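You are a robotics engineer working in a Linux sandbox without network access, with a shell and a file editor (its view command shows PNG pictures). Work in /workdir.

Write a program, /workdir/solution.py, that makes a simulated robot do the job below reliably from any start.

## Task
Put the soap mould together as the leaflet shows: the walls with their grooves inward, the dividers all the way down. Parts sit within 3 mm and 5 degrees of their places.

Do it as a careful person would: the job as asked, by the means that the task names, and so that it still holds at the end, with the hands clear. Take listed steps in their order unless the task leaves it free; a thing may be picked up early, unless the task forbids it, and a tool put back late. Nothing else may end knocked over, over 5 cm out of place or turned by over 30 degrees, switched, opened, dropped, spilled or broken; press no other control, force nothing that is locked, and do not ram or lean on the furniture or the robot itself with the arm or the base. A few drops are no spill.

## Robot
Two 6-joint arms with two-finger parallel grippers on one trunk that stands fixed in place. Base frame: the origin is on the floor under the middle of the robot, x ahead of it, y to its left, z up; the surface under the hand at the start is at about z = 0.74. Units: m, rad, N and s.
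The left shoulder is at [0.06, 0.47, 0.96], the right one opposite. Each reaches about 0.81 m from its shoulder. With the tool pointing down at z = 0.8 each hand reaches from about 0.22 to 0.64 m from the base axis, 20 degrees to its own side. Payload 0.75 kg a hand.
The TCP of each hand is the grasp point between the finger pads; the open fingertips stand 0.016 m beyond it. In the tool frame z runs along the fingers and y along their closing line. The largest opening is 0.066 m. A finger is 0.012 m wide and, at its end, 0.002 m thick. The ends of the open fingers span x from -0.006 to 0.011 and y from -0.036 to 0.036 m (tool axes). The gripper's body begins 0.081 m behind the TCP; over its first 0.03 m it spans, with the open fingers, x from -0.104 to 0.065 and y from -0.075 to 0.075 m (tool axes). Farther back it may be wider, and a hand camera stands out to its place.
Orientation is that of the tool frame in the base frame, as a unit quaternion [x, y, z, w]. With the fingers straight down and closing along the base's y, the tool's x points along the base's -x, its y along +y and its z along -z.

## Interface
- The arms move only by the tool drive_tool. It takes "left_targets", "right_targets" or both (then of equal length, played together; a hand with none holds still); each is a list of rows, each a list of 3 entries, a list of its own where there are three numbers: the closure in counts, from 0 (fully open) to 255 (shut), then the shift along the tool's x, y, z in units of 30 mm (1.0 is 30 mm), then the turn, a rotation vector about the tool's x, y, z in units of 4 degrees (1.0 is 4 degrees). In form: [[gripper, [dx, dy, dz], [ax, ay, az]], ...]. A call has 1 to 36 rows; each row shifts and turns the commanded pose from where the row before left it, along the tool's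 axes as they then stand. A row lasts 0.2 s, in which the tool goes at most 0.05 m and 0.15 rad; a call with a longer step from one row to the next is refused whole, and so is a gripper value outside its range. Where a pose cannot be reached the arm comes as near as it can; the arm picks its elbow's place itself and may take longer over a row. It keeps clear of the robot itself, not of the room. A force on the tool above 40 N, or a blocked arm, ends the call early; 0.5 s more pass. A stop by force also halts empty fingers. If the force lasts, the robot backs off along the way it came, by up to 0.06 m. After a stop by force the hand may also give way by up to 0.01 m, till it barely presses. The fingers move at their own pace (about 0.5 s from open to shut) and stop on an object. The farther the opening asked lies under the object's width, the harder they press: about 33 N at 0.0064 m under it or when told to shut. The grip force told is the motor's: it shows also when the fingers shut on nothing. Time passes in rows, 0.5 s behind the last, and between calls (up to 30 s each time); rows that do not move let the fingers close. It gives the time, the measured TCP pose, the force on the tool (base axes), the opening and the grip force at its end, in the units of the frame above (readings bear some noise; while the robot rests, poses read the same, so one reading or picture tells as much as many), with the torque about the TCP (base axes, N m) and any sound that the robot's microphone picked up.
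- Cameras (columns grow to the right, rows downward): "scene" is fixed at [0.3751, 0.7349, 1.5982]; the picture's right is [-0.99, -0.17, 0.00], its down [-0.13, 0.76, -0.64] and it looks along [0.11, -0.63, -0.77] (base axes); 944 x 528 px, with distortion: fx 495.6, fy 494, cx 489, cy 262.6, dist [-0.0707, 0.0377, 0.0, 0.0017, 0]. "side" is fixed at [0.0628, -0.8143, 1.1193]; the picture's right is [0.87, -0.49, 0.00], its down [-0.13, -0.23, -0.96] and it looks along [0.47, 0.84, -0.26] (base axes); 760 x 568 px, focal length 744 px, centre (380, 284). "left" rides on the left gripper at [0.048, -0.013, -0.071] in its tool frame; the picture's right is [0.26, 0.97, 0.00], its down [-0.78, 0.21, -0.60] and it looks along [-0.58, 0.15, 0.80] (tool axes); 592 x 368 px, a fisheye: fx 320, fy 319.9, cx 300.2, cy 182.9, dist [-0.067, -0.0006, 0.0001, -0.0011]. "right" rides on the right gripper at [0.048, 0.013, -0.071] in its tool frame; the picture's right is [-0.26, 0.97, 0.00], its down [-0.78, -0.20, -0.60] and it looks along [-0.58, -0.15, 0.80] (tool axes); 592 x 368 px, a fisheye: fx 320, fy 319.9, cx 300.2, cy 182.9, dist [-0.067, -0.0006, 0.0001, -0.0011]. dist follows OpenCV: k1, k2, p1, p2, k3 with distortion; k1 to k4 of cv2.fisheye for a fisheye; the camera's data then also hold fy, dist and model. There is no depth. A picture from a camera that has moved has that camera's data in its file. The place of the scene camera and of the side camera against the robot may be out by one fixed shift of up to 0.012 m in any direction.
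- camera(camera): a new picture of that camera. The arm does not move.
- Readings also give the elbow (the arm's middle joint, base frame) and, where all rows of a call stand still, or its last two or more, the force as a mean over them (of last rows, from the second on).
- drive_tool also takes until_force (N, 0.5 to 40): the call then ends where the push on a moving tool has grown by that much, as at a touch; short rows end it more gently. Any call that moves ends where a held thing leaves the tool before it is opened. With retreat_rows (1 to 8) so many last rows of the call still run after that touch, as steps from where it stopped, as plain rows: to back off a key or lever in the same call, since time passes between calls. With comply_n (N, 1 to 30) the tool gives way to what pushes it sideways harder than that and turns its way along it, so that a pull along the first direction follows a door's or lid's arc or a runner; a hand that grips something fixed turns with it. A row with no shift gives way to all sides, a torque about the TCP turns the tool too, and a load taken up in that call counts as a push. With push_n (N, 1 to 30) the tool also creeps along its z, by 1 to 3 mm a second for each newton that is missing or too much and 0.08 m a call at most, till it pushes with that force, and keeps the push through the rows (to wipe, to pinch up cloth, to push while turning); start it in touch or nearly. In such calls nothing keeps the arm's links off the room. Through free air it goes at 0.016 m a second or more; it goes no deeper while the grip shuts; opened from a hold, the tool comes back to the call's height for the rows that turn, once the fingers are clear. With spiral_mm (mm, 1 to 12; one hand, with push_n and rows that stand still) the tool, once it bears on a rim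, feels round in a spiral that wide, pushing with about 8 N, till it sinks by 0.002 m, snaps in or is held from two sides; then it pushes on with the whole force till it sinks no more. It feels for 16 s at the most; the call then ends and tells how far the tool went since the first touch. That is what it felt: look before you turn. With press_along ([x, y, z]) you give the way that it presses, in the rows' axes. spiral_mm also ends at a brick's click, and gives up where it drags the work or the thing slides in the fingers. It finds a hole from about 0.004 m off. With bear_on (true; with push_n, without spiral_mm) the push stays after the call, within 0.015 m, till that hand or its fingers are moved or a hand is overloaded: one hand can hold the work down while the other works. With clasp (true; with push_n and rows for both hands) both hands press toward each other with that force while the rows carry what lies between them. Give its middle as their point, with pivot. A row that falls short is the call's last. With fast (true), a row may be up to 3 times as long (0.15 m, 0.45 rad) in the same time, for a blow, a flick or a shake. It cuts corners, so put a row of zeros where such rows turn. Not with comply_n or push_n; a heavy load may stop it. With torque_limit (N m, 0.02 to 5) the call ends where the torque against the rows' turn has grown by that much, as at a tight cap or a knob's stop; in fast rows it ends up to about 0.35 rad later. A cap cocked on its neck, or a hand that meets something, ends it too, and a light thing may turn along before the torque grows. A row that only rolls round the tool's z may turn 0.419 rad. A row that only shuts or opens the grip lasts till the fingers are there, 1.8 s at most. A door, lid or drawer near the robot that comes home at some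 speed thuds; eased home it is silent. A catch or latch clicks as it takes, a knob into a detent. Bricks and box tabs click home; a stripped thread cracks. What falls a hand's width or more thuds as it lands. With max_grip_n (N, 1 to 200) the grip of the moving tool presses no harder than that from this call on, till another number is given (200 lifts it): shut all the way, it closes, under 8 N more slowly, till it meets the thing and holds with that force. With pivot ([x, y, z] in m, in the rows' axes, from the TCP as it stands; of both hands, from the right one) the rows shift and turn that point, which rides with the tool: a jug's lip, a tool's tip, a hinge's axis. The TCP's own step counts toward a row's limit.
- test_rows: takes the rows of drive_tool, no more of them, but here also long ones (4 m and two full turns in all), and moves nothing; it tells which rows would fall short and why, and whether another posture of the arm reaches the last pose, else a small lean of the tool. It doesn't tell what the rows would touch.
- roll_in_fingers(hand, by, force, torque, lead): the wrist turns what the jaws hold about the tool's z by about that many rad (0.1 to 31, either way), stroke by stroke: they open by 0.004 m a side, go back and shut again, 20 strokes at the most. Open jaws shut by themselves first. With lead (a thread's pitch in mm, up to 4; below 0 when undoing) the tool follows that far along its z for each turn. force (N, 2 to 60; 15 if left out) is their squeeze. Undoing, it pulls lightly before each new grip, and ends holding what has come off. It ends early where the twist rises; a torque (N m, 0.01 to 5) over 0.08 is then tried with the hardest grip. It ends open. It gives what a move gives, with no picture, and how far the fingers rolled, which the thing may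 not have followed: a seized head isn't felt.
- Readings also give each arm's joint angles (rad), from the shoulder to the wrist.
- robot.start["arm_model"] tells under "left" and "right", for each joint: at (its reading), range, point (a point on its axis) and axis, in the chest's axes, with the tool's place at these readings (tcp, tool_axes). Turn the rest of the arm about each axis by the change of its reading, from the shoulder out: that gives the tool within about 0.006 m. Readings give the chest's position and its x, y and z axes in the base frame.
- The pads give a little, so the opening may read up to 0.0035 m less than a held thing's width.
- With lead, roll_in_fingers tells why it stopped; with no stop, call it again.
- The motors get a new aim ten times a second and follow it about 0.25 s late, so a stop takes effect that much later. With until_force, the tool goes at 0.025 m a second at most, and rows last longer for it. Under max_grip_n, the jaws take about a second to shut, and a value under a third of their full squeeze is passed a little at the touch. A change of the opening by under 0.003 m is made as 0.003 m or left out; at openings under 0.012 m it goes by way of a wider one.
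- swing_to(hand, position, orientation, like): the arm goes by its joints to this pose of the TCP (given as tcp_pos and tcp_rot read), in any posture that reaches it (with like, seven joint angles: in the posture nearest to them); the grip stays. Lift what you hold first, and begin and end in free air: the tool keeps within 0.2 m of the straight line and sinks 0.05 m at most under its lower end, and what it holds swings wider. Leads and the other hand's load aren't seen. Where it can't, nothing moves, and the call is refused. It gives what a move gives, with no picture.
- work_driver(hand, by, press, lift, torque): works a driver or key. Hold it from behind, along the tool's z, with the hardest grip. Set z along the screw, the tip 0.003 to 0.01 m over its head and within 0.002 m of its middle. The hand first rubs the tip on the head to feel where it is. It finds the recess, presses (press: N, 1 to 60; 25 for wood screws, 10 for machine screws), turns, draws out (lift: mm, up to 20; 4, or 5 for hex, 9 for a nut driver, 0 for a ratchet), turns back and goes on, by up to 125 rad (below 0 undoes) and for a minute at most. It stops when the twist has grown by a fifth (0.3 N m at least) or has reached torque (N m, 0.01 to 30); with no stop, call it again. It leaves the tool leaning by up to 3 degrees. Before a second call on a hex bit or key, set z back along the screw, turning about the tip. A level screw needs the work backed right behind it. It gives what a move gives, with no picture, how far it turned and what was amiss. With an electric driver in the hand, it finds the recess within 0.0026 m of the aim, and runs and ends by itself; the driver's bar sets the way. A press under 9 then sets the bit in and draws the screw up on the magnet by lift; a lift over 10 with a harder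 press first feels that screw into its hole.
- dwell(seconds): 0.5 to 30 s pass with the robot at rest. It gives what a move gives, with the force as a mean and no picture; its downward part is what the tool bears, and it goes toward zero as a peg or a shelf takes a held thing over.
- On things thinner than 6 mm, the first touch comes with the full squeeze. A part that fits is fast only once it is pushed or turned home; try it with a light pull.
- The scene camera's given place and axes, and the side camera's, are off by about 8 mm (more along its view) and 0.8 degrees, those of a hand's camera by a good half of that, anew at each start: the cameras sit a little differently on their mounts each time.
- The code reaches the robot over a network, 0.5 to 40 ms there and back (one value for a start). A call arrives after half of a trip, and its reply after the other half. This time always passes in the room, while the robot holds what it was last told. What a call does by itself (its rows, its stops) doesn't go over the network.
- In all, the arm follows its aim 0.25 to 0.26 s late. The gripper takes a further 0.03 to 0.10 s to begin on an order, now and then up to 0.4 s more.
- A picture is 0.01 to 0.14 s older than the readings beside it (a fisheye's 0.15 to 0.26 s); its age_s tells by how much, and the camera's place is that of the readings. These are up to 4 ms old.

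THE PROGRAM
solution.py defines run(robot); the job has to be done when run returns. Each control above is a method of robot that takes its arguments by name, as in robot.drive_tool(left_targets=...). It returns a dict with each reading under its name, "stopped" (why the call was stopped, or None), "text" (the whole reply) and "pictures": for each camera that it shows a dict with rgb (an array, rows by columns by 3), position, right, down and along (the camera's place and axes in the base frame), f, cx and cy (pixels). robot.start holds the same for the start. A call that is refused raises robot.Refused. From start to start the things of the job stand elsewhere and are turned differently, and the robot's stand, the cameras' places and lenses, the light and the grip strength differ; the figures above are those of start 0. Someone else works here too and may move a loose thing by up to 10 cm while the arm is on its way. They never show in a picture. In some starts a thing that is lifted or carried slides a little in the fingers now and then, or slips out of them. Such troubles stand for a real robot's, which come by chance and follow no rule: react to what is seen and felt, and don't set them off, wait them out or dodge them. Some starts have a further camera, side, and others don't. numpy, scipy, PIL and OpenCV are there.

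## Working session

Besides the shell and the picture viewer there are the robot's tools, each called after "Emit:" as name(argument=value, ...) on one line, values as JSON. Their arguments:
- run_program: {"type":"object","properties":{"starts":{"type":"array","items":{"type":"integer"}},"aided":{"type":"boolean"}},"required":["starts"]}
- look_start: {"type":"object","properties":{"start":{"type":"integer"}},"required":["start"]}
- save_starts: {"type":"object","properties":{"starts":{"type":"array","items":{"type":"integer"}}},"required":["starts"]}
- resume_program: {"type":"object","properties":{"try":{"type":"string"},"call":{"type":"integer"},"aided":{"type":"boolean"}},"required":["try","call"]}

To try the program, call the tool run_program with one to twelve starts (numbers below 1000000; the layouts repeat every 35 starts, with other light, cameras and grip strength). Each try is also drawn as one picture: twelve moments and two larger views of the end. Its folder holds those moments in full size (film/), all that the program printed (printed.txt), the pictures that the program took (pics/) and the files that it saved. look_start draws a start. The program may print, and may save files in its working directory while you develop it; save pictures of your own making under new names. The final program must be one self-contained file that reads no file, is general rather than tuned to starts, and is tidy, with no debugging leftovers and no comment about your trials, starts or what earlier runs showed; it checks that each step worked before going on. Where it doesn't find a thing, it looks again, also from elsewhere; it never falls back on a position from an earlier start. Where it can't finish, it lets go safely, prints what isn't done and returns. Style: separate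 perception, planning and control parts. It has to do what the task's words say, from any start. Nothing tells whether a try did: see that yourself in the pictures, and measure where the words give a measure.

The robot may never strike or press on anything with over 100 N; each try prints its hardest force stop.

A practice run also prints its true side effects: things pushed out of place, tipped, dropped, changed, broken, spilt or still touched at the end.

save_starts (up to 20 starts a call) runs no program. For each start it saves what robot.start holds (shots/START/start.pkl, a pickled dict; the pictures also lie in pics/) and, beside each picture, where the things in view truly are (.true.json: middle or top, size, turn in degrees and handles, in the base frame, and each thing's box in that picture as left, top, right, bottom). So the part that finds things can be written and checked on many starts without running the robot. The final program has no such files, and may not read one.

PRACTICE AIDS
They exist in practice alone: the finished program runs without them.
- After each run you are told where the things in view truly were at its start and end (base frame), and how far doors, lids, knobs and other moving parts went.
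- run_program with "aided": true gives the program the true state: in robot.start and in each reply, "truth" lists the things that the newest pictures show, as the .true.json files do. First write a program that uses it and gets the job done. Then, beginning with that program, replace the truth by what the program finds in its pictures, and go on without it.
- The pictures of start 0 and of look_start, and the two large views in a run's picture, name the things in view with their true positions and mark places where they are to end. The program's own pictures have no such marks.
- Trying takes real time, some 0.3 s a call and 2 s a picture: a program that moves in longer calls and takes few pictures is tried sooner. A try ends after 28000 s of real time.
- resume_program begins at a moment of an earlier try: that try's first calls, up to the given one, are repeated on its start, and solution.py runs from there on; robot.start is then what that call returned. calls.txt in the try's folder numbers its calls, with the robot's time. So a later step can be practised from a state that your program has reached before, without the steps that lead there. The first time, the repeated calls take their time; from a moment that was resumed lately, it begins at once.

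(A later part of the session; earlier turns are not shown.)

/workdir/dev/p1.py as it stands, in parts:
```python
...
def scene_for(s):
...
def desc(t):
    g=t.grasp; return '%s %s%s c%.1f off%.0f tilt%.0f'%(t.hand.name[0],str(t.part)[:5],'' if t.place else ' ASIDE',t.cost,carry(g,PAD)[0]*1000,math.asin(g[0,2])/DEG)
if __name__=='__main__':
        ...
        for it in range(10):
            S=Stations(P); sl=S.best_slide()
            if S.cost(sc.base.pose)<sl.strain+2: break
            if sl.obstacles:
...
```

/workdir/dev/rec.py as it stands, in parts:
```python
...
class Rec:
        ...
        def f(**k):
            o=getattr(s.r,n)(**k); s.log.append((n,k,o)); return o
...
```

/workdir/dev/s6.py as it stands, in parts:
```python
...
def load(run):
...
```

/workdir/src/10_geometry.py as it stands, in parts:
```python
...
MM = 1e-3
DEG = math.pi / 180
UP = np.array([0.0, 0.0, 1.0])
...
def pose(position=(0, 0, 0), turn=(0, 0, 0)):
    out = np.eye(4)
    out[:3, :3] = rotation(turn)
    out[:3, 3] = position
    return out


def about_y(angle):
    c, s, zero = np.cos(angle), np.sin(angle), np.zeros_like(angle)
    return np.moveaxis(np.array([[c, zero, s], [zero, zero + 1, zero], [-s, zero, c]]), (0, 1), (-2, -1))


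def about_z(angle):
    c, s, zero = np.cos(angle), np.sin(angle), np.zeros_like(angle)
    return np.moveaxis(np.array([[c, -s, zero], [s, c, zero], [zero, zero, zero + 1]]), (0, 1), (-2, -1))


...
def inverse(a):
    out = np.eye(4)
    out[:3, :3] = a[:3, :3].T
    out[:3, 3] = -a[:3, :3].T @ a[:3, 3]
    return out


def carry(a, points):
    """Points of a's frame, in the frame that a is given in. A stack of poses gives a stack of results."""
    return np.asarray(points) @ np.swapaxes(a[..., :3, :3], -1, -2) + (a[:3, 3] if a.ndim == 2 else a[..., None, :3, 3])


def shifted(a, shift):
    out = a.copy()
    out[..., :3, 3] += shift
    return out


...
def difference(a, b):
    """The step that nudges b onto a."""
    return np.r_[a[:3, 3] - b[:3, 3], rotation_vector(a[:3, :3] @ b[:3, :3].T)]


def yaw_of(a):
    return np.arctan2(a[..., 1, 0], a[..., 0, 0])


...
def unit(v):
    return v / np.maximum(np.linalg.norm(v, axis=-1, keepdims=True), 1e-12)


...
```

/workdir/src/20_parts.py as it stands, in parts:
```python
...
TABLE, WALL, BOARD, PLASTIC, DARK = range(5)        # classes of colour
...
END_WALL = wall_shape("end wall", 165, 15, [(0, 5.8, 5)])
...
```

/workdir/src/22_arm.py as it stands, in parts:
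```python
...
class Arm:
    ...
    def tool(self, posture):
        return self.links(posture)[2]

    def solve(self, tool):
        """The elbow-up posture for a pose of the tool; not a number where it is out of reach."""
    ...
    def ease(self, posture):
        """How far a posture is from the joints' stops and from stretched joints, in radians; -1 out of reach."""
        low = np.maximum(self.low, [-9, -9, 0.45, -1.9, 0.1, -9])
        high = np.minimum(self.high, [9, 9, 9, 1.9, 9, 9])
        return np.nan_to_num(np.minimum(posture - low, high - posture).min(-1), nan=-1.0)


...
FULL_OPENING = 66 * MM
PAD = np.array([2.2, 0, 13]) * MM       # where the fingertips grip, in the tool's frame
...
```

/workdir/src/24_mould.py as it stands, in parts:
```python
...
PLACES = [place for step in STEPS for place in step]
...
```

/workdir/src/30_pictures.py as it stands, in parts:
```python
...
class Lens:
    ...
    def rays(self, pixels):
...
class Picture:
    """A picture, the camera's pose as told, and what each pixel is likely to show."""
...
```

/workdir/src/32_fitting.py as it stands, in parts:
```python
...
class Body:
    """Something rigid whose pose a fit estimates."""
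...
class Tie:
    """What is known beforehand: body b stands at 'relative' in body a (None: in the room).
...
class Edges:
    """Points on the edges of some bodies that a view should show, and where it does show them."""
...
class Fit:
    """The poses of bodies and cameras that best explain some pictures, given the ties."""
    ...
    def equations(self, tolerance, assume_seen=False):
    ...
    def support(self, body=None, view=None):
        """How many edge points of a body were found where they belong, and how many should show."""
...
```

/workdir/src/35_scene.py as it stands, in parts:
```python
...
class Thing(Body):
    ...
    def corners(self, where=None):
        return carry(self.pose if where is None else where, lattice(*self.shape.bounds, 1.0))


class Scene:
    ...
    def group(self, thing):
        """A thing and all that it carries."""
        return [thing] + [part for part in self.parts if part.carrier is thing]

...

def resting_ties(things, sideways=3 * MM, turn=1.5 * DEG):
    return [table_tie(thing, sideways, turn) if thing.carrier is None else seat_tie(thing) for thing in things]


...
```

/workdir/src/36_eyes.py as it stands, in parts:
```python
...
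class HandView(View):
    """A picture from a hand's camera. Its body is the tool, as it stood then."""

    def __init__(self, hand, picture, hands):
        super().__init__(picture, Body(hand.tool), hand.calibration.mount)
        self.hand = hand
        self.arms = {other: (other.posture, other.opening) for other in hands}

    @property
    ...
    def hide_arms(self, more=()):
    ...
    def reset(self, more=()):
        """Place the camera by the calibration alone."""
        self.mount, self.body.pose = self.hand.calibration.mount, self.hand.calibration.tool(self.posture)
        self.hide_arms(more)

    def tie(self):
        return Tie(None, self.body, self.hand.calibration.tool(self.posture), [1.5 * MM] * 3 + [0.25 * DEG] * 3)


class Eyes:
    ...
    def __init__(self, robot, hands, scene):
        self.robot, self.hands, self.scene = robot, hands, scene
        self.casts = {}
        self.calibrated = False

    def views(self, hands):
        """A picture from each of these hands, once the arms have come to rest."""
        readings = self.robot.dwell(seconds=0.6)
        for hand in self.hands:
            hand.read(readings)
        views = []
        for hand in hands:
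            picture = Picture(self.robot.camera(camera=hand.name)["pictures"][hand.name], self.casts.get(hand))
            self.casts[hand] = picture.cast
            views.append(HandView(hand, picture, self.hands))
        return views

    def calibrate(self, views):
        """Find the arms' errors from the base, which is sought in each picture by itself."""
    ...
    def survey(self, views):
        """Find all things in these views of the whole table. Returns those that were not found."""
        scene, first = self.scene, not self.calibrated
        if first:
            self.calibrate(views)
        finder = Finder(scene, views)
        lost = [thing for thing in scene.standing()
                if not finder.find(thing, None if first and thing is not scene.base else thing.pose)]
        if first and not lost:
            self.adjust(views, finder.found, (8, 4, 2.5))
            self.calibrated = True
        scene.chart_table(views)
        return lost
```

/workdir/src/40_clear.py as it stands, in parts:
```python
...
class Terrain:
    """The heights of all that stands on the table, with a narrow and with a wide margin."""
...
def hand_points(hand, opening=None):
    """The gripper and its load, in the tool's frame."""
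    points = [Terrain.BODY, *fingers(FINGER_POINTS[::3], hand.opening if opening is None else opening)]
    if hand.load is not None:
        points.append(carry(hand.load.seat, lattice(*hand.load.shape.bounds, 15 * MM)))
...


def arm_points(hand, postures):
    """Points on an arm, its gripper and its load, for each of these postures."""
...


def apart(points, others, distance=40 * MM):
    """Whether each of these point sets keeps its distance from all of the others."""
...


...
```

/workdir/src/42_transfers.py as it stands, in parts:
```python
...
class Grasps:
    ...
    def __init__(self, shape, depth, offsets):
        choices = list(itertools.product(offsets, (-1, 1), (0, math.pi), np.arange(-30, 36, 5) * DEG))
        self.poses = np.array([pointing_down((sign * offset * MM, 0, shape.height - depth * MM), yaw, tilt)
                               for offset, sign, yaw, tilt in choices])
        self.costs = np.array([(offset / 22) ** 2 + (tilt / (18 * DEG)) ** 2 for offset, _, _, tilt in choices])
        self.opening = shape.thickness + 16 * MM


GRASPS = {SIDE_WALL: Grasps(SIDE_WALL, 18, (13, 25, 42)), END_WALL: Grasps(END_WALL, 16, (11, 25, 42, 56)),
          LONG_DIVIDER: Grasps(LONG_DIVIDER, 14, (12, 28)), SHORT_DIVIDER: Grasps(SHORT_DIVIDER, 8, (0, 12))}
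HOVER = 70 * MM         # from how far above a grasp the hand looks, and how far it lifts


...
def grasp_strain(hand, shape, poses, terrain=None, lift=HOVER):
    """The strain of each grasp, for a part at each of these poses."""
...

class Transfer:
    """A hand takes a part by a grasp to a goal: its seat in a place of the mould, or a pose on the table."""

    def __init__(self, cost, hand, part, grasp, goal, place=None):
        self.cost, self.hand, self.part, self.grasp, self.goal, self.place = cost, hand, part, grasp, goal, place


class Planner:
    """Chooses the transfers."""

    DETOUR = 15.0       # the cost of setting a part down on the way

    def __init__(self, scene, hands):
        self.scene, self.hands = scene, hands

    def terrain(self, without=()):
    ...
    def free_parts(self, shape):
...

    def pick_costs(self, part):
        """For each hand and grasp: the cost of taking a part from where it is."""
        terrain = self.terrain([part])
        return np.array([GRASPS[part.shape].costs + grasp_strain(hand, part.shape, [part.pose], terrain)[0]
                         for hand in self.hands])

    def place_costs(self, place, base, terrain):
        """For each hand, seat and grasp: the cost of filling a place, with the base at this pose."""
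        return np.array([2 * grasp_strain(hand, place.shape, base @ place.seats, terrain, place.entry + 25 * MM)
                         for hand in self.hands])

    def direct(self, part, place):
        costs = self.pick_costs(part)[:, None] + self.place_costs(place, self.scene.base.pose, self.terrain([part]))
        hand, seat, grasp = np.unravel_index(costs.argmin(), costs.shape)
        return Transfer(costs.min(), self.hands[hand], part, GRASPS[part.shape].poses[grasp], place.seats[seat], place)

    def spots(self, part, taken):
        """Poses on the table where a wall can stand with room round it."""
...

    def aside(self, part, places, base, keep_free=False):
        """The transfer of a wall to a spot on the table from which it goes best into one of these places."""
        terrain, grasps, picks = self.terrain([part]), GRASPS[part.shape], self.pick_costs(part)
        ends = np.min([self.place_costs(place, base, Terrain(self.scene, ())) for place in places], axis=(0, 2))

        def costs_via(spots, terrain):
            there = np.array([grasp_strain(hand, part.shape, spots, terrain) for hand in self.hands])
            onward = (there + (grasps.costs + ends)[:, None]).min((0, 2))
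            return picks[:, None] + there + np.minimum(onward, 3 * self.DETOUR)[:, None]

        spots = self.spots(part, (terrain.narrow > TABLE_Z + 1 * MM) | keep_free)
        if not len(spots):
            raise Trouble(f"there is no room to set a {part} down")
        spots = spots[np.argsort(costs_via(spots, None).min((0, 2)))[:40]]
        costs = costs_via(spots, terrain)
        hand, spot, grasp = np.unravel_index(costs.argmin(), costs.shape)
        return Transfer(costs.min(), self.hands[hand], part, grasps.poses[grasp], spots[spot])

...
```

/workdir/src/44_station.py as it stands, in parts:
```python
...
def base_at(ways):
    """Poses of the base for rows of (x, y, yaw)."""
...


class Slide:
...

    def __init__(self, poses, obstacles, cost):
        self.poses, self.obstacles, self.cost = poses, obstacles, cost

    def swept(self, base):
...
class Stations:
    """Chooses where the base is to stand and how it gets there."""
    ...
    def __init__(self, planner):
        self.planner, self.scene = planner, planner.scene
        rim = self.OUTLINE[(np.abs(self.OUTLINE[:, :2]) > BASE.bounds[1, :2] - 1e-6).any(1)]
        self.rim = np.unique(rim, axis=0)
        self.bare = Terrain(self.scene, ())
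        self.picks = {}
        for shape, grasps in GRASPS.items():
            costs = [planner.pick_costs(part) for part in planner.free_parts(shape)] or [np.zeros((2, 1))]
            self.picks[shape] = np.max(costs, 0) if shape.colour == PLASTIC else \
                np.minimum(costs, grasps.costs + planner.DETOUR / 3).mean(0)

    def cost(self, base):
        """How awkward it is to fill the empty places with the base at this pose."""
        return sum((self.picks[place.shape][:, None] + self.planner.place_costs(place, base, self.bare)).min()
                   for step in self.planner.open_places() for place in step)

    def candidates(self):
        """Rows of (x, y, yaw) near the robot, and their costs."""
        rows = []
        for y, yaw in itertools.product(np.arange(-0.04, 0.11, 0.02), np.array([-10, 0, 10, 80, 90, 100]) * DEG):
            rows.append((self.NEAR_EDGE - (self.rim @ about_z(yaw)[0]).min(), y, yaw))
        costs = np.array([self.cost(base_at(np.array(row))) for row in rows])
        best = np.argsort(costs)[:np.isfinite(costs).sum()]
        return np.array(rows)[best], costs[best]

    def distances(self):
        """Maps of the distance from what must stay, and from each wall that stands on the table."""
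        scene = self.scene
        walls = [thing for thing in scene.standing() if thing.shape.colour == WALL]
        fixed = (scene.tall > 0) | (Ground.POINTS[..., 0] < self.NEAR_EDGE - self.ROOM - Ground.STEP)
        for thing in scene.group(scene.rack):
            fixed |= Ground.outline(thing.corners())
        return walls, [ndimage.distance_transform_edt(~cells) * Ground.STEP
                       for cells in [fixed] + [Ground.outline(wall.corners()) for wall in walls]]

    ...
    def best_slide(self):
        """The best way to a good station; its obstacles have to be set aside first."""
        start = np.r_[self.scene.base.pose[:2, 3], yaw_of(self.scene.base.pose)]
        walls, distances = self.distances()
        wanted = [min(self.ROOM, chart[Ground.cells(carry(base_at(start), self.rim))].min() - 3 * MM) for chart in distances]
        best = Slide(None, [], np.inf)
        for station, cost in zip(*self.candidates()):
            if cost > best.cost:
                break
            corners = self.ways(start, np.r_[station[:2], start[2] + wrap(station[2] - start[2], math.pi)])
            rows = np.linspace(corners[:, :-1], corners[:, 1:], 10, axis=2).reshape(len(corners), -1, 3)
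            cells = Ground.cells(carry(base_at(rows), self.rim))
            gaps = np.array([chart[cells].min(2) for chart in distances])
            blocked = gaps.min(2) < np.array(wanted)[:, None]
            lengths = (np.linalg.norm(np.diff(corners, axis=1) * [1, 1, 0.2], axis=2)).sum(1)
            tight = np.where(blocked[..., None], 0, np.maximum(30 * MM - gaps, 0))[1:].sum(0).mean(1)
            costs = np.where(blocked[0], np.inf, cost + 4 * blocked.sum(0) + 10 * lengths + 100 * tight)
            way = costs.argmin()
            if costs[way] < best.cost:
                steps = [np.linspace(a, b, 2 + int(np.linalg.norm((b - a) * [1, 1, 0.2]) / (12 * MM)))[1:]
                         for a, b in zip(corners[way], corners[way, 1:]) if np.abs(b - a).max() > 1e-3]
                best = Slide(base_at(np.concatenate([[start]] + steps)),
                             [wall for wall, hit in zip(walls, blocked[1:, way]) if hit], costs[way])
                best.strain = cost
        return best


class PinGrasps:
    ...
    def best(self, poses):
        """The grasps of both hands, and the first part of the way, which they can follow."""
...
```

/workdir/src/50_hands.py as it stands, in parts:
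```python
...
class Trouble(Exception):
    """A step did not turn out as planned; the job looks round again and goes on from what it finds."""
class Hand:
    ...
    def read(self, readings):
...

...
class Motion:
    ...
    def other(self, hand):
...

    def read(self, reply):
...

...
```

View /workdir/v/m.png

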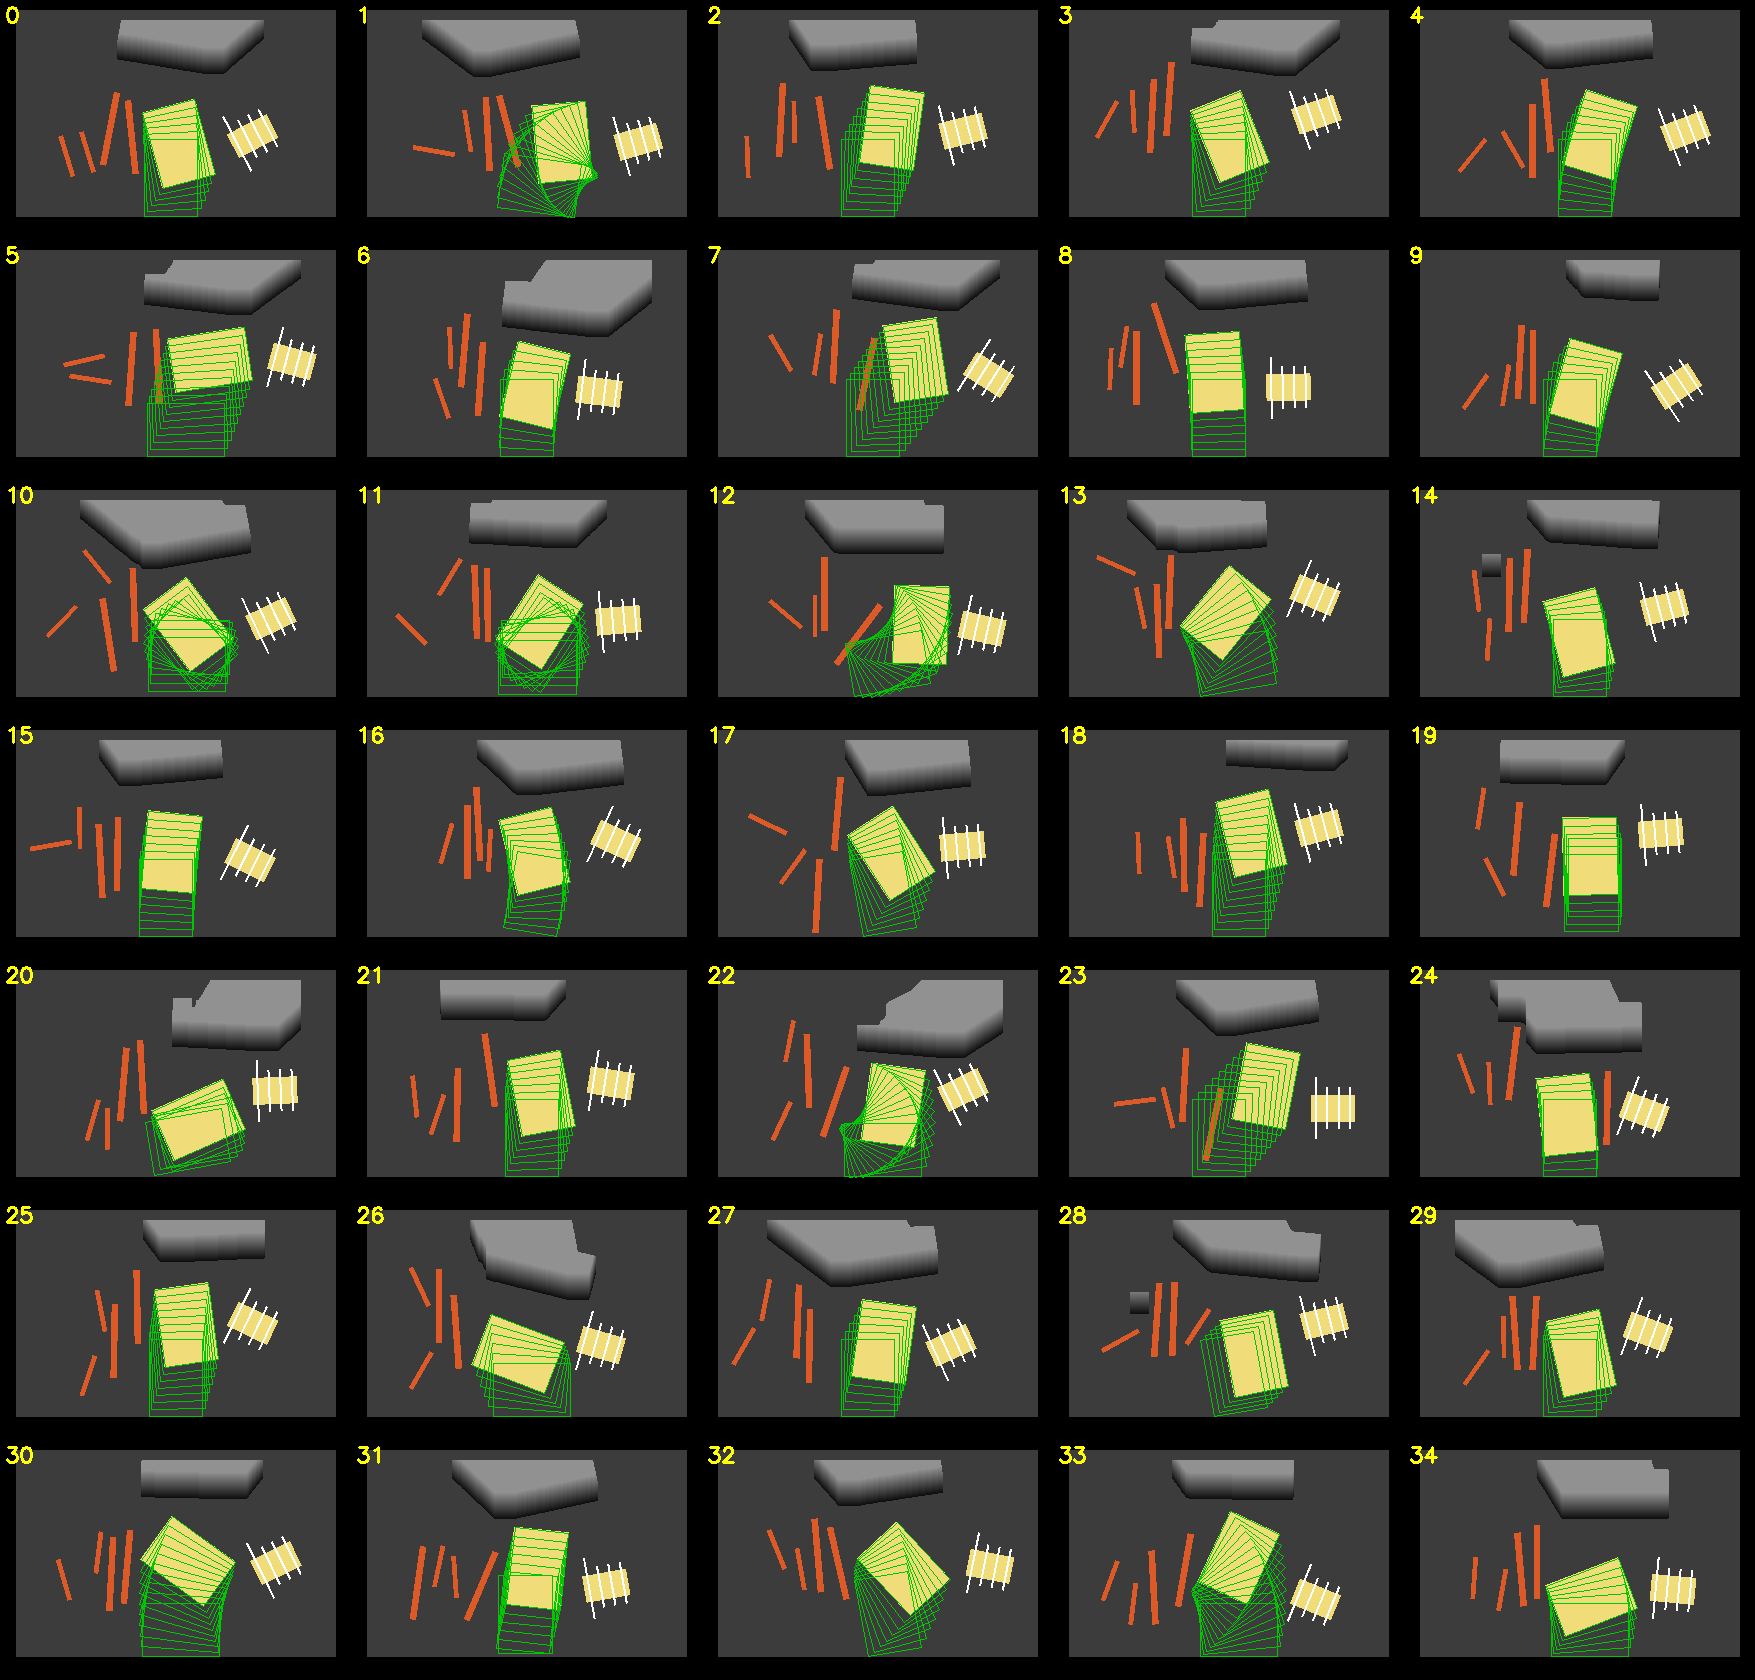

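```bash
cd /workdir; python3 - <<'EOF'
s=open('src/44_station.py').read()
old=s[s.index("        self.picks = {}"):s.index("    def cost(self, base)")]
s=s.replace(old,'''        self.picks = {shape: self.pick_costs(shape) for shape in GRASPS}

    def pick_costs(self, shape):
        """For each hand and grasp: the cost of getting the parts of a shape, walls also by way of the table."""
        costs = np.array([self.planner.pick_costs(part) for part in self.planner.free_parts(shape)] or [np.zeros((2, 1))])
        if shape.colour == PLASTIC:
            return costs.max(0)
        detour = np.where(costs.min(2, keepdims=True) < Planner.DETOUR, Planner.DETOUR / 3, Planner.DETOUR)
        return np.minimum(costs, GRASPS[shape].costs + detour).mean(0)

''')
open('src/44_station.py','w').write(s)
EOF
cat > dev/p2.py <<'EOF'
exec(open('dev/p1.py').read().rsplit('if __na'+'me__',1)[0])
sc,hands=scene_for(int(sys.argv[1])); P=Planner(sc,hands); S=Stations(P)
for r in ((0.347,0.0,0),(0.347,0.02,0),(0.347,0.04,0),(0.347,0.06,0),(0.347,0.08,0),(0.364,0.04,10),(0.364,0.04,-10),(0.30,-0.02,90),(0.30,0.02,90),(0.30,0.04,90),(0.30,0.06,90)):
    B=base_at(np.array([r[0],r[1],r[2]*DEG])); out=[]
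    for p in PLACES:
        c=S.picks[p.shape][:,None]+P.place_costs(p,B,S.bare); h,se,g=np.unravel_index(c.argmin(),c.shape); G=GRASPS[p.shape].poses[g]
        out.append('%s%.1f(%.0f,%.0f)'%('lr'[h],c.min(),abs(carry(G,PAD)[0]*1000),-math.asin(G[0,2]*np.sign(G[0,0])*-1)/DEG))
    print(r,'%.0f'%S.cost(B),' '.join(out))
EOF
python3 dev/p2.py 0; python3 dev/p2.py 7
```

```text
(0.347, 0.0, 0) 23 l1.6(13,-5) l10.0(13,25) l3.5(11,15) l1.7(11,-0) r1.8(12,-5) r1.9(0,-10) r1.5(0,-5) r1.3(0,-5)
(0.347, 0.02, 0) 18 l1.6(13,-5) l4.5(13,10) l2.9(11,10) l1.6(11,-0) r2.0(12,-5) r2.3(12,-10) r1.6(0,-5) r1.4(0,-5)
(0.347, 0.04, 0) 17 l1.6(13,-5) l3.1(13,5) l2.5(11,10) l1.5(11,-0) r2.4(12,-5) r2.8(12,-15) r1.9(0,-10) r1.5(0,-5)
(0.347, 0.06, 0) 19 l1.5(13,-0) l2.6(13,-0) l2.2(11,-5) l1.5(11,-0) r3.3(12,-15) r3.6(12,-20) r2.3(12,-10) r1.8(0,-5)
(0.347, 0.08, 0) 22 l1.5(13,-0) l2.3(13,-0) l2.0(11,-5) l1.5(11,-0) r5.2(12,20) r4.6(12,-25) r2.8(12,-15) r2.0(0,-10)
(0.364, 0.04, 10) 22 l1.6(13,-0) l5.2(13,-15) l2.3(11,5) l1.6(11,-0) r2.5(12,-10) r4.6(12,20) r2.2(0,10) r1.5(0,-5)
(0.364, 0.04, -10) 20 l1.6(13,-5) l2.9(13,5) l4.3(11,20) l1.5(11,5) r3.0(12,-10) r2.7(12,-15) r2.0(0,-10) r1.7(0,-5)
(0.3, -0.02, 90) 27 l2.3(13,-0) l2.4(13,-10) l1.3(11,-0) r15.9(11,-0) r1.5(12,-5) r1.7(0,-5) r1.3(0,-0) r1.1(0,-0)
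(0.3, 0.02, 90) 20 l2.1(13,-0) l2.0(13,-5) l1.2(11,-0) l6.5(11,30) r1.7(12,-5) r3.8(0,-20) r1.5(0,-5) r1.2(0,-0)
(0.3, 0.04, 90) 21 l2.1(13,-0) l1.9(13,-5) l1.2(11,-0) l3.6(11,15) r1.8(12,-5) r7.6(12,30) r1.7(0,-5) r1.3(0,-0)
(0.3, 0.06, 90) inf l2.0(13,-0) l1.8(13,-5) l1.3(11,-0) l2.4(11,5) r2.0(12,-5) linf(0,30) r2.3(0,-10) r1.4(0,-0)
(0.347, 0.0, 0) 28 l4.5(13,10) l7.9(13,25) l7.8(11,15) l1.8(11,-5) r1.9(12,5) r1.9(0,-10) r1.5(0,-5) r1.3(0,-5)
(0.347, 0.02, 0) 25 l4.5(13,10) l6.2(13,15) l5.7(11,-10) l1.7(11,-5) r2.0(12,5) r2.3(12,10) r1.6(0,-5) r1.4(0,-5)
(0.347, 0.04, 0) 25 l4.5(13,10) l5.7(13,15) l5.0(11,5) l1.7(11,-5) r2.4(12,5) r2.8(12,15) r1.9(0,-10) r1.5(0,-5)
(0.347, 0.06, 0) 26 l4.6(13,10) l5.4(13,15) l3.9(11,-5) l1.7(11,-5) r3.1(12,15) r3.5(0,20) r2.3(12,10) r1.7(0,-5)
(0.347, 0.08, 0) 28 l4.6(13,10) l5.2(13,15) l2.8(11,-0) l1.7(11,-5) r4.8(12,25) r4.3(0,25) r2.8(12,15) r2.0(0,10)
(0.364, 0.04, 10) 28 l4.5(13,10) l6.5(13,15) l4.8(11,5) l1.7(11,-5) r2.4(12,10) r4.2(12,20) r2.1(0,10) r1.5(0,-5)
(0.364, 0.04, -10) 29 l4.5(13,10) l5.5(13,15) l8.3(11,20) l1.7(11,-5) r2.9(12,10) r2.6(0,15) r2.0(0,-10) r1.7(0,-5)
(0.3, -0.02, 90) 33 l5.1(13,-15) l5.1(13,10) l1.7(11,-5) r15.9(11,-0) r1.6(12,-5) r1.7(0,-5) r1.2(0,-0) r1.0(0,-0)
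(0.3, 0.02, 90) 26 l4.8(13,10) l4.8(13,10) l1.6(11,-5) l6.6(11,30) r1.8(12,-5) r3.7(0,20) r1.5(0,-0) r1.1(0,-0)
(0.3, 0.04, 90) 26 l4.7(13,10) l4.7(13,10) l1.7(11,-5) l3.8(11,15) r1.9(12,-5) r6.4(12,30) r1.7(0,-5) r1.2(0,-0)
(0.3, 0.06, 90) inf l4.6(13,10) l4.6(13,10) l1.7(11,-5) l2.7(11,-10) r2.0(12,5) linf(0,30) r2.2(0,10) r1.3(0,-0)
```

```bash
cd /workdir; python3 - <<'EOF'
s=open('src/44_station.py').read()
s=s.replace("np.arange(-0.04, 0.11, 0.02), np.array([-10, 0, 10, 80, 90, 100]) * DEG","np.arange(0.02, 0.075, 0.01), np.array([-6, 0, 6, 90]) * DEG")
s=s.replace("best = np.argsort(costs)[:np.isfinite(costs).sum()]","best = np.argsort(costs)[:(costs < costs.min() + 4).sum()]")
open('src/44_station.py','w').write(s)
s=open('src/42_transfers.py').read()
s=s.replace("picks[:, None] + there + np.minimum(onward, 3 * self.DETOUR)[:, None]","picks[:, None] + there + onward[:, None]")
open('src/42_transfers.py','w').write(s)
EOF
cat > dev/p2.py <<'EOF'
exec(open('dev/p1.py').read().rsplit('if __na'+'me__',1)[0])
sc,hands=scene_for(13); P=Planner(sc,hands); h=hands[0]; print(np.linalg.norm(h.arm.upper),h.arm.forearm,h.arm.hand,h.arm.low,h.arm.high,math.atan2(h.arm.upper[0],h.arm.upper[2]))
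for w in sc.parts[2:4]:
    print(w.pose[:2,3],yaw_of(w.pose)/DEG,P.pick_costs(w).min(1))
    tools=w.pose@GRASPS[END_WALL].poses; q=h.arm.solve(tools); e=h.arm.ease(q); k=e.argmax(); print(e.max(),q[k],carry(GRASPS[END_WALL].poses[k],PAD), np.linalg.norm(carry(tools,[[0,0,-h.arm.hand]])[:,0]-h.arm.shoulder,axis=1).min())
EOF
python3 dev/p2.py; python3 dev/p1.py "range(0,18)" > v/a.txt 2>&1 & python3 dev/p1.py "range(18,35)" > v/b.txt 2>&1; wait; cat v/a.txt v/b.txt | cut -c1-230
```

```text
0.30587438598221983 0.2999915665481282 0.19981533975148155 [-3.054 -1.815  0.035 -3.054 -1.833 -3.054] [3.054 1.222 3.107 3.054 2.199 3.054] 0.1960061612132267
[0.546 0.352] 12.0 [0.7 inf]
0.6525629596697509 [-0.31   0.569  1.729  0.062  0.768 -0.563] [-0.056  0.     0.029] 0.34985738007630385
[0.716 0.449] -114.0 [inf inf]
-1.0 [-0.176    nan    nan    nan    nan    nan] [-0.011  0.     0.029] 0.6120744688839266
0 3s slide 16/16->(0.35,0.02,0) s18
1 5s l side  ASIDE c4.1 off13 tilt-15; l side  ASIDE c3.1 off-13 tilt5; slide 22/22->(0.35,0.03,0) s17
2 2s slide 22/22->(0.35,0.04,0) s18
3 3s slide 19/19->(0.35,0.04,0) s22
4 4s l side  ASIDE c4.1 off-13 tilt15; slide 19/19->(0.35,0.03,0) s17
5 4s l side  ASIDE c4.2 off-13 tilt15; slide 37/37->(0.35,0.04,0) s17
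6 2s slide 16/16->(0.35,0.03,0) s19
7 4s l side  ASIDE c3.7 off-13 tilt10; slide 28/28->(0.35,0.03,0) s21
8 2s slide 19/19->(0.35,0.03,0) s21
9 3s slide 16/16->(0.35,0.04,0) s18
10 3s slide 27/27->(0.35,0.03,0) s23; l end w c10.9 off42 tilt-30
11 3s slide 19/19->(0.35,0.02,0) s24; l side  ASIDE c5.0 off-13 tilt5
12 4s l side  ASIDE c2.7 off13 tilt-0; slide 22/22->(0.35,0.03,0) s35
13 3s slide 22/22->(0.35,0.04,0) s37; FAIL no hand can bring a end wall to its place
14 2s slide 13/13->(0.35,0.04,0) s22
15 3s slide 19/19->(0.35,0.03,0) s17
16 3s slide 24/24->(0.36,0.03,-6) s38
17 2s slide 22/22->(0.35,0.03,0) s22
18 4s l side  ASIDE c2.6 off-13 tilt-0; slide 28/28->(0.35,0.04,0) s18
19 4s l side  ASIDE c2.6 off-13 tilt-0; slide 19/19->(0.35,0.05,0) s21
20 4s l side  ASIDE c3.8 off13 tilt-15; slide 25/25->(0.35,0.04,0) s18
21 4s l side  ASIDE c4.6 off13 tilt-20; slide 19/19->(0.35,0.03,0) s18
22 3s slide 16/16->(0.35,0.03,0) s24
23 4s l side  ASIDE c2.6 off13 tilt0; slide 25/25->(0.35,0.04,0) s17
24 3s slide 13/13->(0.35,0.03,0) s31
25 3s slide 22/22->(0.36,0.03,-6) s22
26 3s slide 16/16->(0.30,0.03,-90) s21
27 3s slide 16/16->(0.35,0.03,0) s19
28 3s slide 31/31->(0.30,0.03,90) s25
29 2s slide 13/13->(0.35,0.03,0) s18
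30 3s slide 28/28->(0.35,0.04,0) s19
31 2s slide 22/22->(0.35,0.03,0) s18
32 4s l side  ASIDE c3.0 off-13 tilt5; slide 28/28->(0.35,0.05,0) s19
33 3s slide 25/25->(0.35,0.04,0) s18
34 3s slide 34/34->(0.35,0.03,-0) s19
```

```bash
cd /workdir; python3 - <<'EOF'
s=open('src/42_transfers.py').read()
s=s.replace('''        self.opening = shape.thickness + 16 * MM

''','''        self.opening = shape.thickness + 16 * MM
        # A wall that is out of reach otherwise is taken from the side, so that it tips over a little in the grip.
        self.leans = np.array([0, -9, 9, -18, 18] if shape.colour == WALL else [0]) * DEG
        grip = pose((0, 0, shape.height - depth * MM))
        self.tipped = np.array([grip @ pose(turn=(lean, 0, 0)) @ inverse(grip) for lean in self.leans])

''')
old=s[s.index("class Transfer:"):s.index("class Planner:")]
s=s.replace(old,'''class Transfer:
    """A hand takes a part by a grasp to a goal: its seat in a place of the mould, or a pose on the table."""

    def __init__(self, cost, hand, part, grasp, lean, goal, place=None):
        self.cost, self.hand, self.part, self.goal, self.place = cost, hand, part, goal, place
        grasps = GRASPS[part.shape]
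        self.grasp, self.tipped = grasps.poses[grasp], grasps.tipped[lean]
        self.opening = grasps.opening + 30 * MM * abs(grasps.leans[lean])


''')
old=s[s.index("    def pick_costs(self, part):"):s.index("    def place_costs(")]
s=s.replace(old,'''    def pick_costs(self, part):
        """For each hand and grasp: the cost of taking a part from where it is, and the best lean for that."""
        terrain, grasps = self.terrain([part]), GRASPS[part.shape]
        costs = np.array([grasp_strain(hand, part.shape, part.pose @ grasps.tipped, terrain) for hand in self.hands])
        costs += grasps.costs + 60 * np.abs(grasps.leans)[:, None]
        return costs.min(1), costs.argmin(1)

''')
s=s.replace('''        costs = self.pick_costs(part)[:, None] + self.place_costs(place, self.scene.base.pose, self.terrain([part]))
        hand, seat, grasp = np.unravel_index(costs.argmin(), costs.shape)
        return Transfer(costs.min(), self.hands[hand], part, GRASPS[part.shape].poses[grasp], place.seats[seat], place)
''','''        picks, leans = self.pick_costs(part)
        costs = picks[:, None] + self.place_costs(place, self.scene.base.pose, self.terrain([part]))
        hand, seat, grasp = np.unravel_index(costs.argmin(), costs.shape)
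        return Transfer(costs.min(), self.hands[hand], part, grasp, leans[hand, grasp], place.seats[seat], place)
''')
s=s.replace("terrain, grasps, picks = self.terrain([part]), GRASPS[part.shape], self.pick_costs(part)","terrain, grasps, (picks, leans) = self.terrain([part]), GRASPS[part.shape], self.pick_costs(part)")
s=s.replace("part, grasps.poses[grasp], spots[spot])","part, grasp, leans[hand, grasp], spots[spot])")
open('src/42_transfers.py','w').write(s)
s=open('src/44_station.py').read()
s=s.replace("costs = np.array([self.planner.pick_costs(part) for part in self.planner.free_parts(shape)] or [np.zeros((2, 1))])","parts = self.planner.free_parts(shape)\n        costs = np.array([self.planner.pick_costs(part)[0] for part in parts] or [np.zeros((2, 1))])")
s=s.replace('''    def __init__(self, poses, obstacles, cost):
        self.poses, self.obstacles, self.cost = poses, obstacles, cost
''','''    def __init__(self, poses, obstacles, cost):
        self.poses, self.obstacles, self.cost = poses, obstacles, cost
''').replace("                best.strain = cost\n","")
s=s.replace('''    def distances(self):''','''    def well_placed(self):
        return self.cost(self.scene.base.pose) < self.costs.min(initial=np.inf) + 4.5

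    def distances(self):''')
s=s.replace('''for shape in GRASPS}

''','''for shape in GRASPS}
        self.rows, self.costs = self.candidates()

''').replace("zip(*self.candidates())","zip(self.rows, self.costs)")
s=s.replace('''            if costs[way] < best.cost:''','''            if costs[way] < best.cost:''')
s=s.replace('''                             [wall for wall, hit in zip(walls, blocked[1:, way]) if hit], costs[way])
        return best''','''                             [wall for wall, hit in zip(walls, blocked[1:, way]) if hit], costs[way])
        if best.poses is None:
            raise Trouble("the base cannot be slid within reach")
        return best''')
open('src/44_station.py','w').write(s)
s=open('dev/p1.py').read()
s=s.replace("S=Stations(P); sl=S.best_slide()\n            if S.cost(sc.base.pose)<sl.strain+2: break","S=Stations(P)\n            if S.well_placed(): break\n            sl=S.best_slide(); sl.strain=S.cost(sl.poses[-1])")
s=s.replace("tilt%.0f'%(","tilt%.0f lean%.0f'%(").replace("math.asin(g[0,2])/DEG)","math.asin(g[0,2])/DEG,math.asin(t.tipped[2,1])/DEG)")
open('dev/p1.py','w').write(s)

s=open('src/36_eyes.py').read()
s=s.replace('''    def __init__(self, hand, picture, hands):
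        super().__init__(picture, Body(hand.tool), hand.calibration.mount)
        self.hand = hand
        self.arms = {other: (other.posture, other.opening) for other in hands}
''','''    def __init__(self, hand, picture, arms):
        super().__init__(picture, Body(hand.tool), hand.calibration.mount)
        self.hand = hand
        self.arms = arms        # the posture and the opening of each hand
''')
s=s.replace("views.append(HandView(hand, picture, self.hands))","self.latest[hand] = picture\n            views.append(HandView(hand, picture, {other: (other.posture, other.opening) for other in self.hands}))")
s=s.replace("        self.casts = {}\n","        self.latest = {}        # each hand's last picture\n")
s=s.replace('''            picture = Picture(self.robot.camera(camera=hand.name)["pictures"][hand.name], self.casts.get(hand))
            self.casts[hand] = picture.cast
''','''            data = self.robot.camera(camera=hand.name)["pictures"][hand.name]
            picture = Picture(data, self.latest[hand].cast if hand in self.latest else None)
''')
s=s.replace('''        if first:
            self.calibrate(views)
''','''        if first:
            self.calibrate(views)
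        else:
            for view in views:
                view.reset([hand.load.corners(hand.calibration.tool(posture) @ hand.load.seat)
                            for hand, (posture, _) in view.arms.items() if hand.load is not None])
''')
s+='''
    def look(self, hands, wanted, reaches=(12, 6, 3)):
        """Refine the poses of these hands and of all that they see. The wanted things have to be among that."""
        views = self.views(hands)
        resting = [thing for thing in self.scene.things if not thing.held]
        ties, loads = resting_ties(resting), []
        for view in views:
            view.hide_arms()
            ties.append(view.tie())
            if view.hand.load is not None:
                loads.append(view.hand.load)
                view.hand.load.pose = view.body.pose @ view.hand.load.seat
                ties.append(grip_tie(view.body, view.hand.load, view.hand.load.seat))
        fit = Fit(views, resting + loads, ties).solve(reaches)
        for thing in wanted:
            found, total = fit.support(thing)
            if found < max(15, 0.4 * total):
                raise Trouble(f"the {thing} is not where it was")
        for view in views:
            view.hand.correction = difference(view.body.pose, view.hand.calibration.tool(view.posture))
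            if view.hand.load is not None:
                view.hand.load.seat = inverse(view.body.pose) @ view.hand.load.pose
        return fit
'''
open('src/36_eyes.py','w').write(s)
s=open('src/35_scene.py').read()
s=s.replace('''def resting_ties(''','''def grip_tie(tool, part, seat):
    """A held part lies flat between the pads, but may slide and swing there."""
    return Tie(tool, part, seat, [3 * MM, 0.8 * MM, 3 * MM, 1 * DEG, 3 * DEG, 0.8 * DEG])


def resting_ties(''')
open('src/35_scene.py','w').write(s)
EOF
cat > src/46_sights.py <<'EOF'
# ============================================================================
# Planning: from where the idle hand watches
# ============================================================================

def sight_poses(hand, lens, target):
    """Poses of the tool from which its camera has the target in the part of the picture that the fingers leave free."""
    ray = lens.rays(np.array([lens.centre[0], 0.26 * lens.height]))
    across = unit(np.cross([0, 1, 0], ray))
    to_camera = np.array([across, np.cross(ray, across), ray])
    x, y, _ = target - hand.arm.shoulder
    poses = []
    for turn, dip, distance, roll in itertools.product(
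            np.arange(-4, 5) * 22 * DEG, np.array([28, 41, 54]) * DEG, (0.2, 0.26, 0.33), np.arange(4) * math.pi / 2):
        camera = np.eye(4)
        camera[:3, :3] = about_z(math.atan2(y, x) + turn) @ about_y(math.pi / 2 + dip) @ about_z(roll)
        camera[:3, 3] = target - distance * camera[:3, 2]
        camera[:3, :3] = camera[:3, :3] @ to_camera
        poses.append(camera @ inverse(hand.calibration.mount))
    return np.array(poses)


class Sights:
    """Ranks the postures from which one hand can watch the other put a part into the mould."""

    TOLERANCE = np.array([2.0, 2.0, 2.5]) * MM
    TRIED = 45

    def __init__(self, planner, eyes, watcher, transfer):
        self.scene, self.eyes, self.watcher, self.worker = planner.scene, eyes, watcher, transfer.hand
        self.terrain, self.part, self.place = planner.terrain(), transfer.part, transfer.place
        self.seat = self.scene.base.pose @ transfer.goal
        self.postures = [self.worker.calibration.posture(shifted(self.seat, up * UP) @ inverse(self.part.seat))
                         for up in (self.place.entry + 3 * MM, 0, self.place.entry + 25 * MM)]

    def reachable(self):
        hand, lens = self.watcher, self.eyes.latest[self.watcher].lens
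        tools = sight_poses(hand, lens, self.seat[:3, 3] + 45 * MM * UP)
        postures = hand.calibration.posture(tools)
        gaps = Terrain.gap(self.terrain.wide, carry(tools, hand_points(hand, FULL_OPENING)))
        postures = postures[(hand.arm.ease(postures) > 0.12) & (gaps > 25 * MM)]
        worker = arm_points(self.worker, self.postures)
        postures = [posture for posture in postures if apart(arm_points(hand, [posture]), worker, 50 * MM)]
        return [postures[k] for k in np.random.default_rng(0).permutation(len(postures))[:self.TRIED]]

    def doubt(self, posture):
        """How uncertain the ends of the part would be against the base, as seen from here."""
        arms = {self.watcher: (posture, FULL_OPENING), self.worker: (self.postures[0], self.worker.opening)}
        view = HandView(self.watcher, copy.copy(self.eyes.latest[self.watcher]), arms)
        view.reset()
        part, mould = Body(shifted(self.seat, (self.place.entry + 3 * MM) * UP), self.part.shape), self.scene.group(self.scene.base)
        fit = Fit([view], [part] + mould, [view.tie(), grip_tie(None, part, part.pose)] + resting_ties(mould))
        fit.edges = [Edges(view, fit.bodies, step=2 * Edges.STEP)]
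        fit.information = fit.equations(1.0, assume_seen=True)[0]
        spread = fit.spread(part, self.scene.base, part.shape.bounds * [1, 0, 0]) / self.TOLERANCE
        along = np.abs(self.seat[:3, 0] @ self.scene.base.pose[:3, :3])
        return np.linalg.norm(spread * (1 + 1.5 * along))

    def ranked(self):
        return sorted(self.reachable(), key=self.doubt)
EOF
python3 dev/p1.py "(10,11,13,16,24)"
```

```text
10 3s slide 27/27->(0.35,0.03,0) s23; l end w c10.9 off42 tilt-30 lean0
11 4s slide 19/19->(0.35,0.02,0) s24; l side  ASIDE c4.9 off-13 tilt5 lean0
13 4s slide 22/22->(0.35,0.04,0) s37; l end w c16.7 off25 tilt-25 lean9
16 3s slide 24/24->(0.36,0.03,-6) s38
24 3s slide 13/13->(0.35,0.03,0) s31
```

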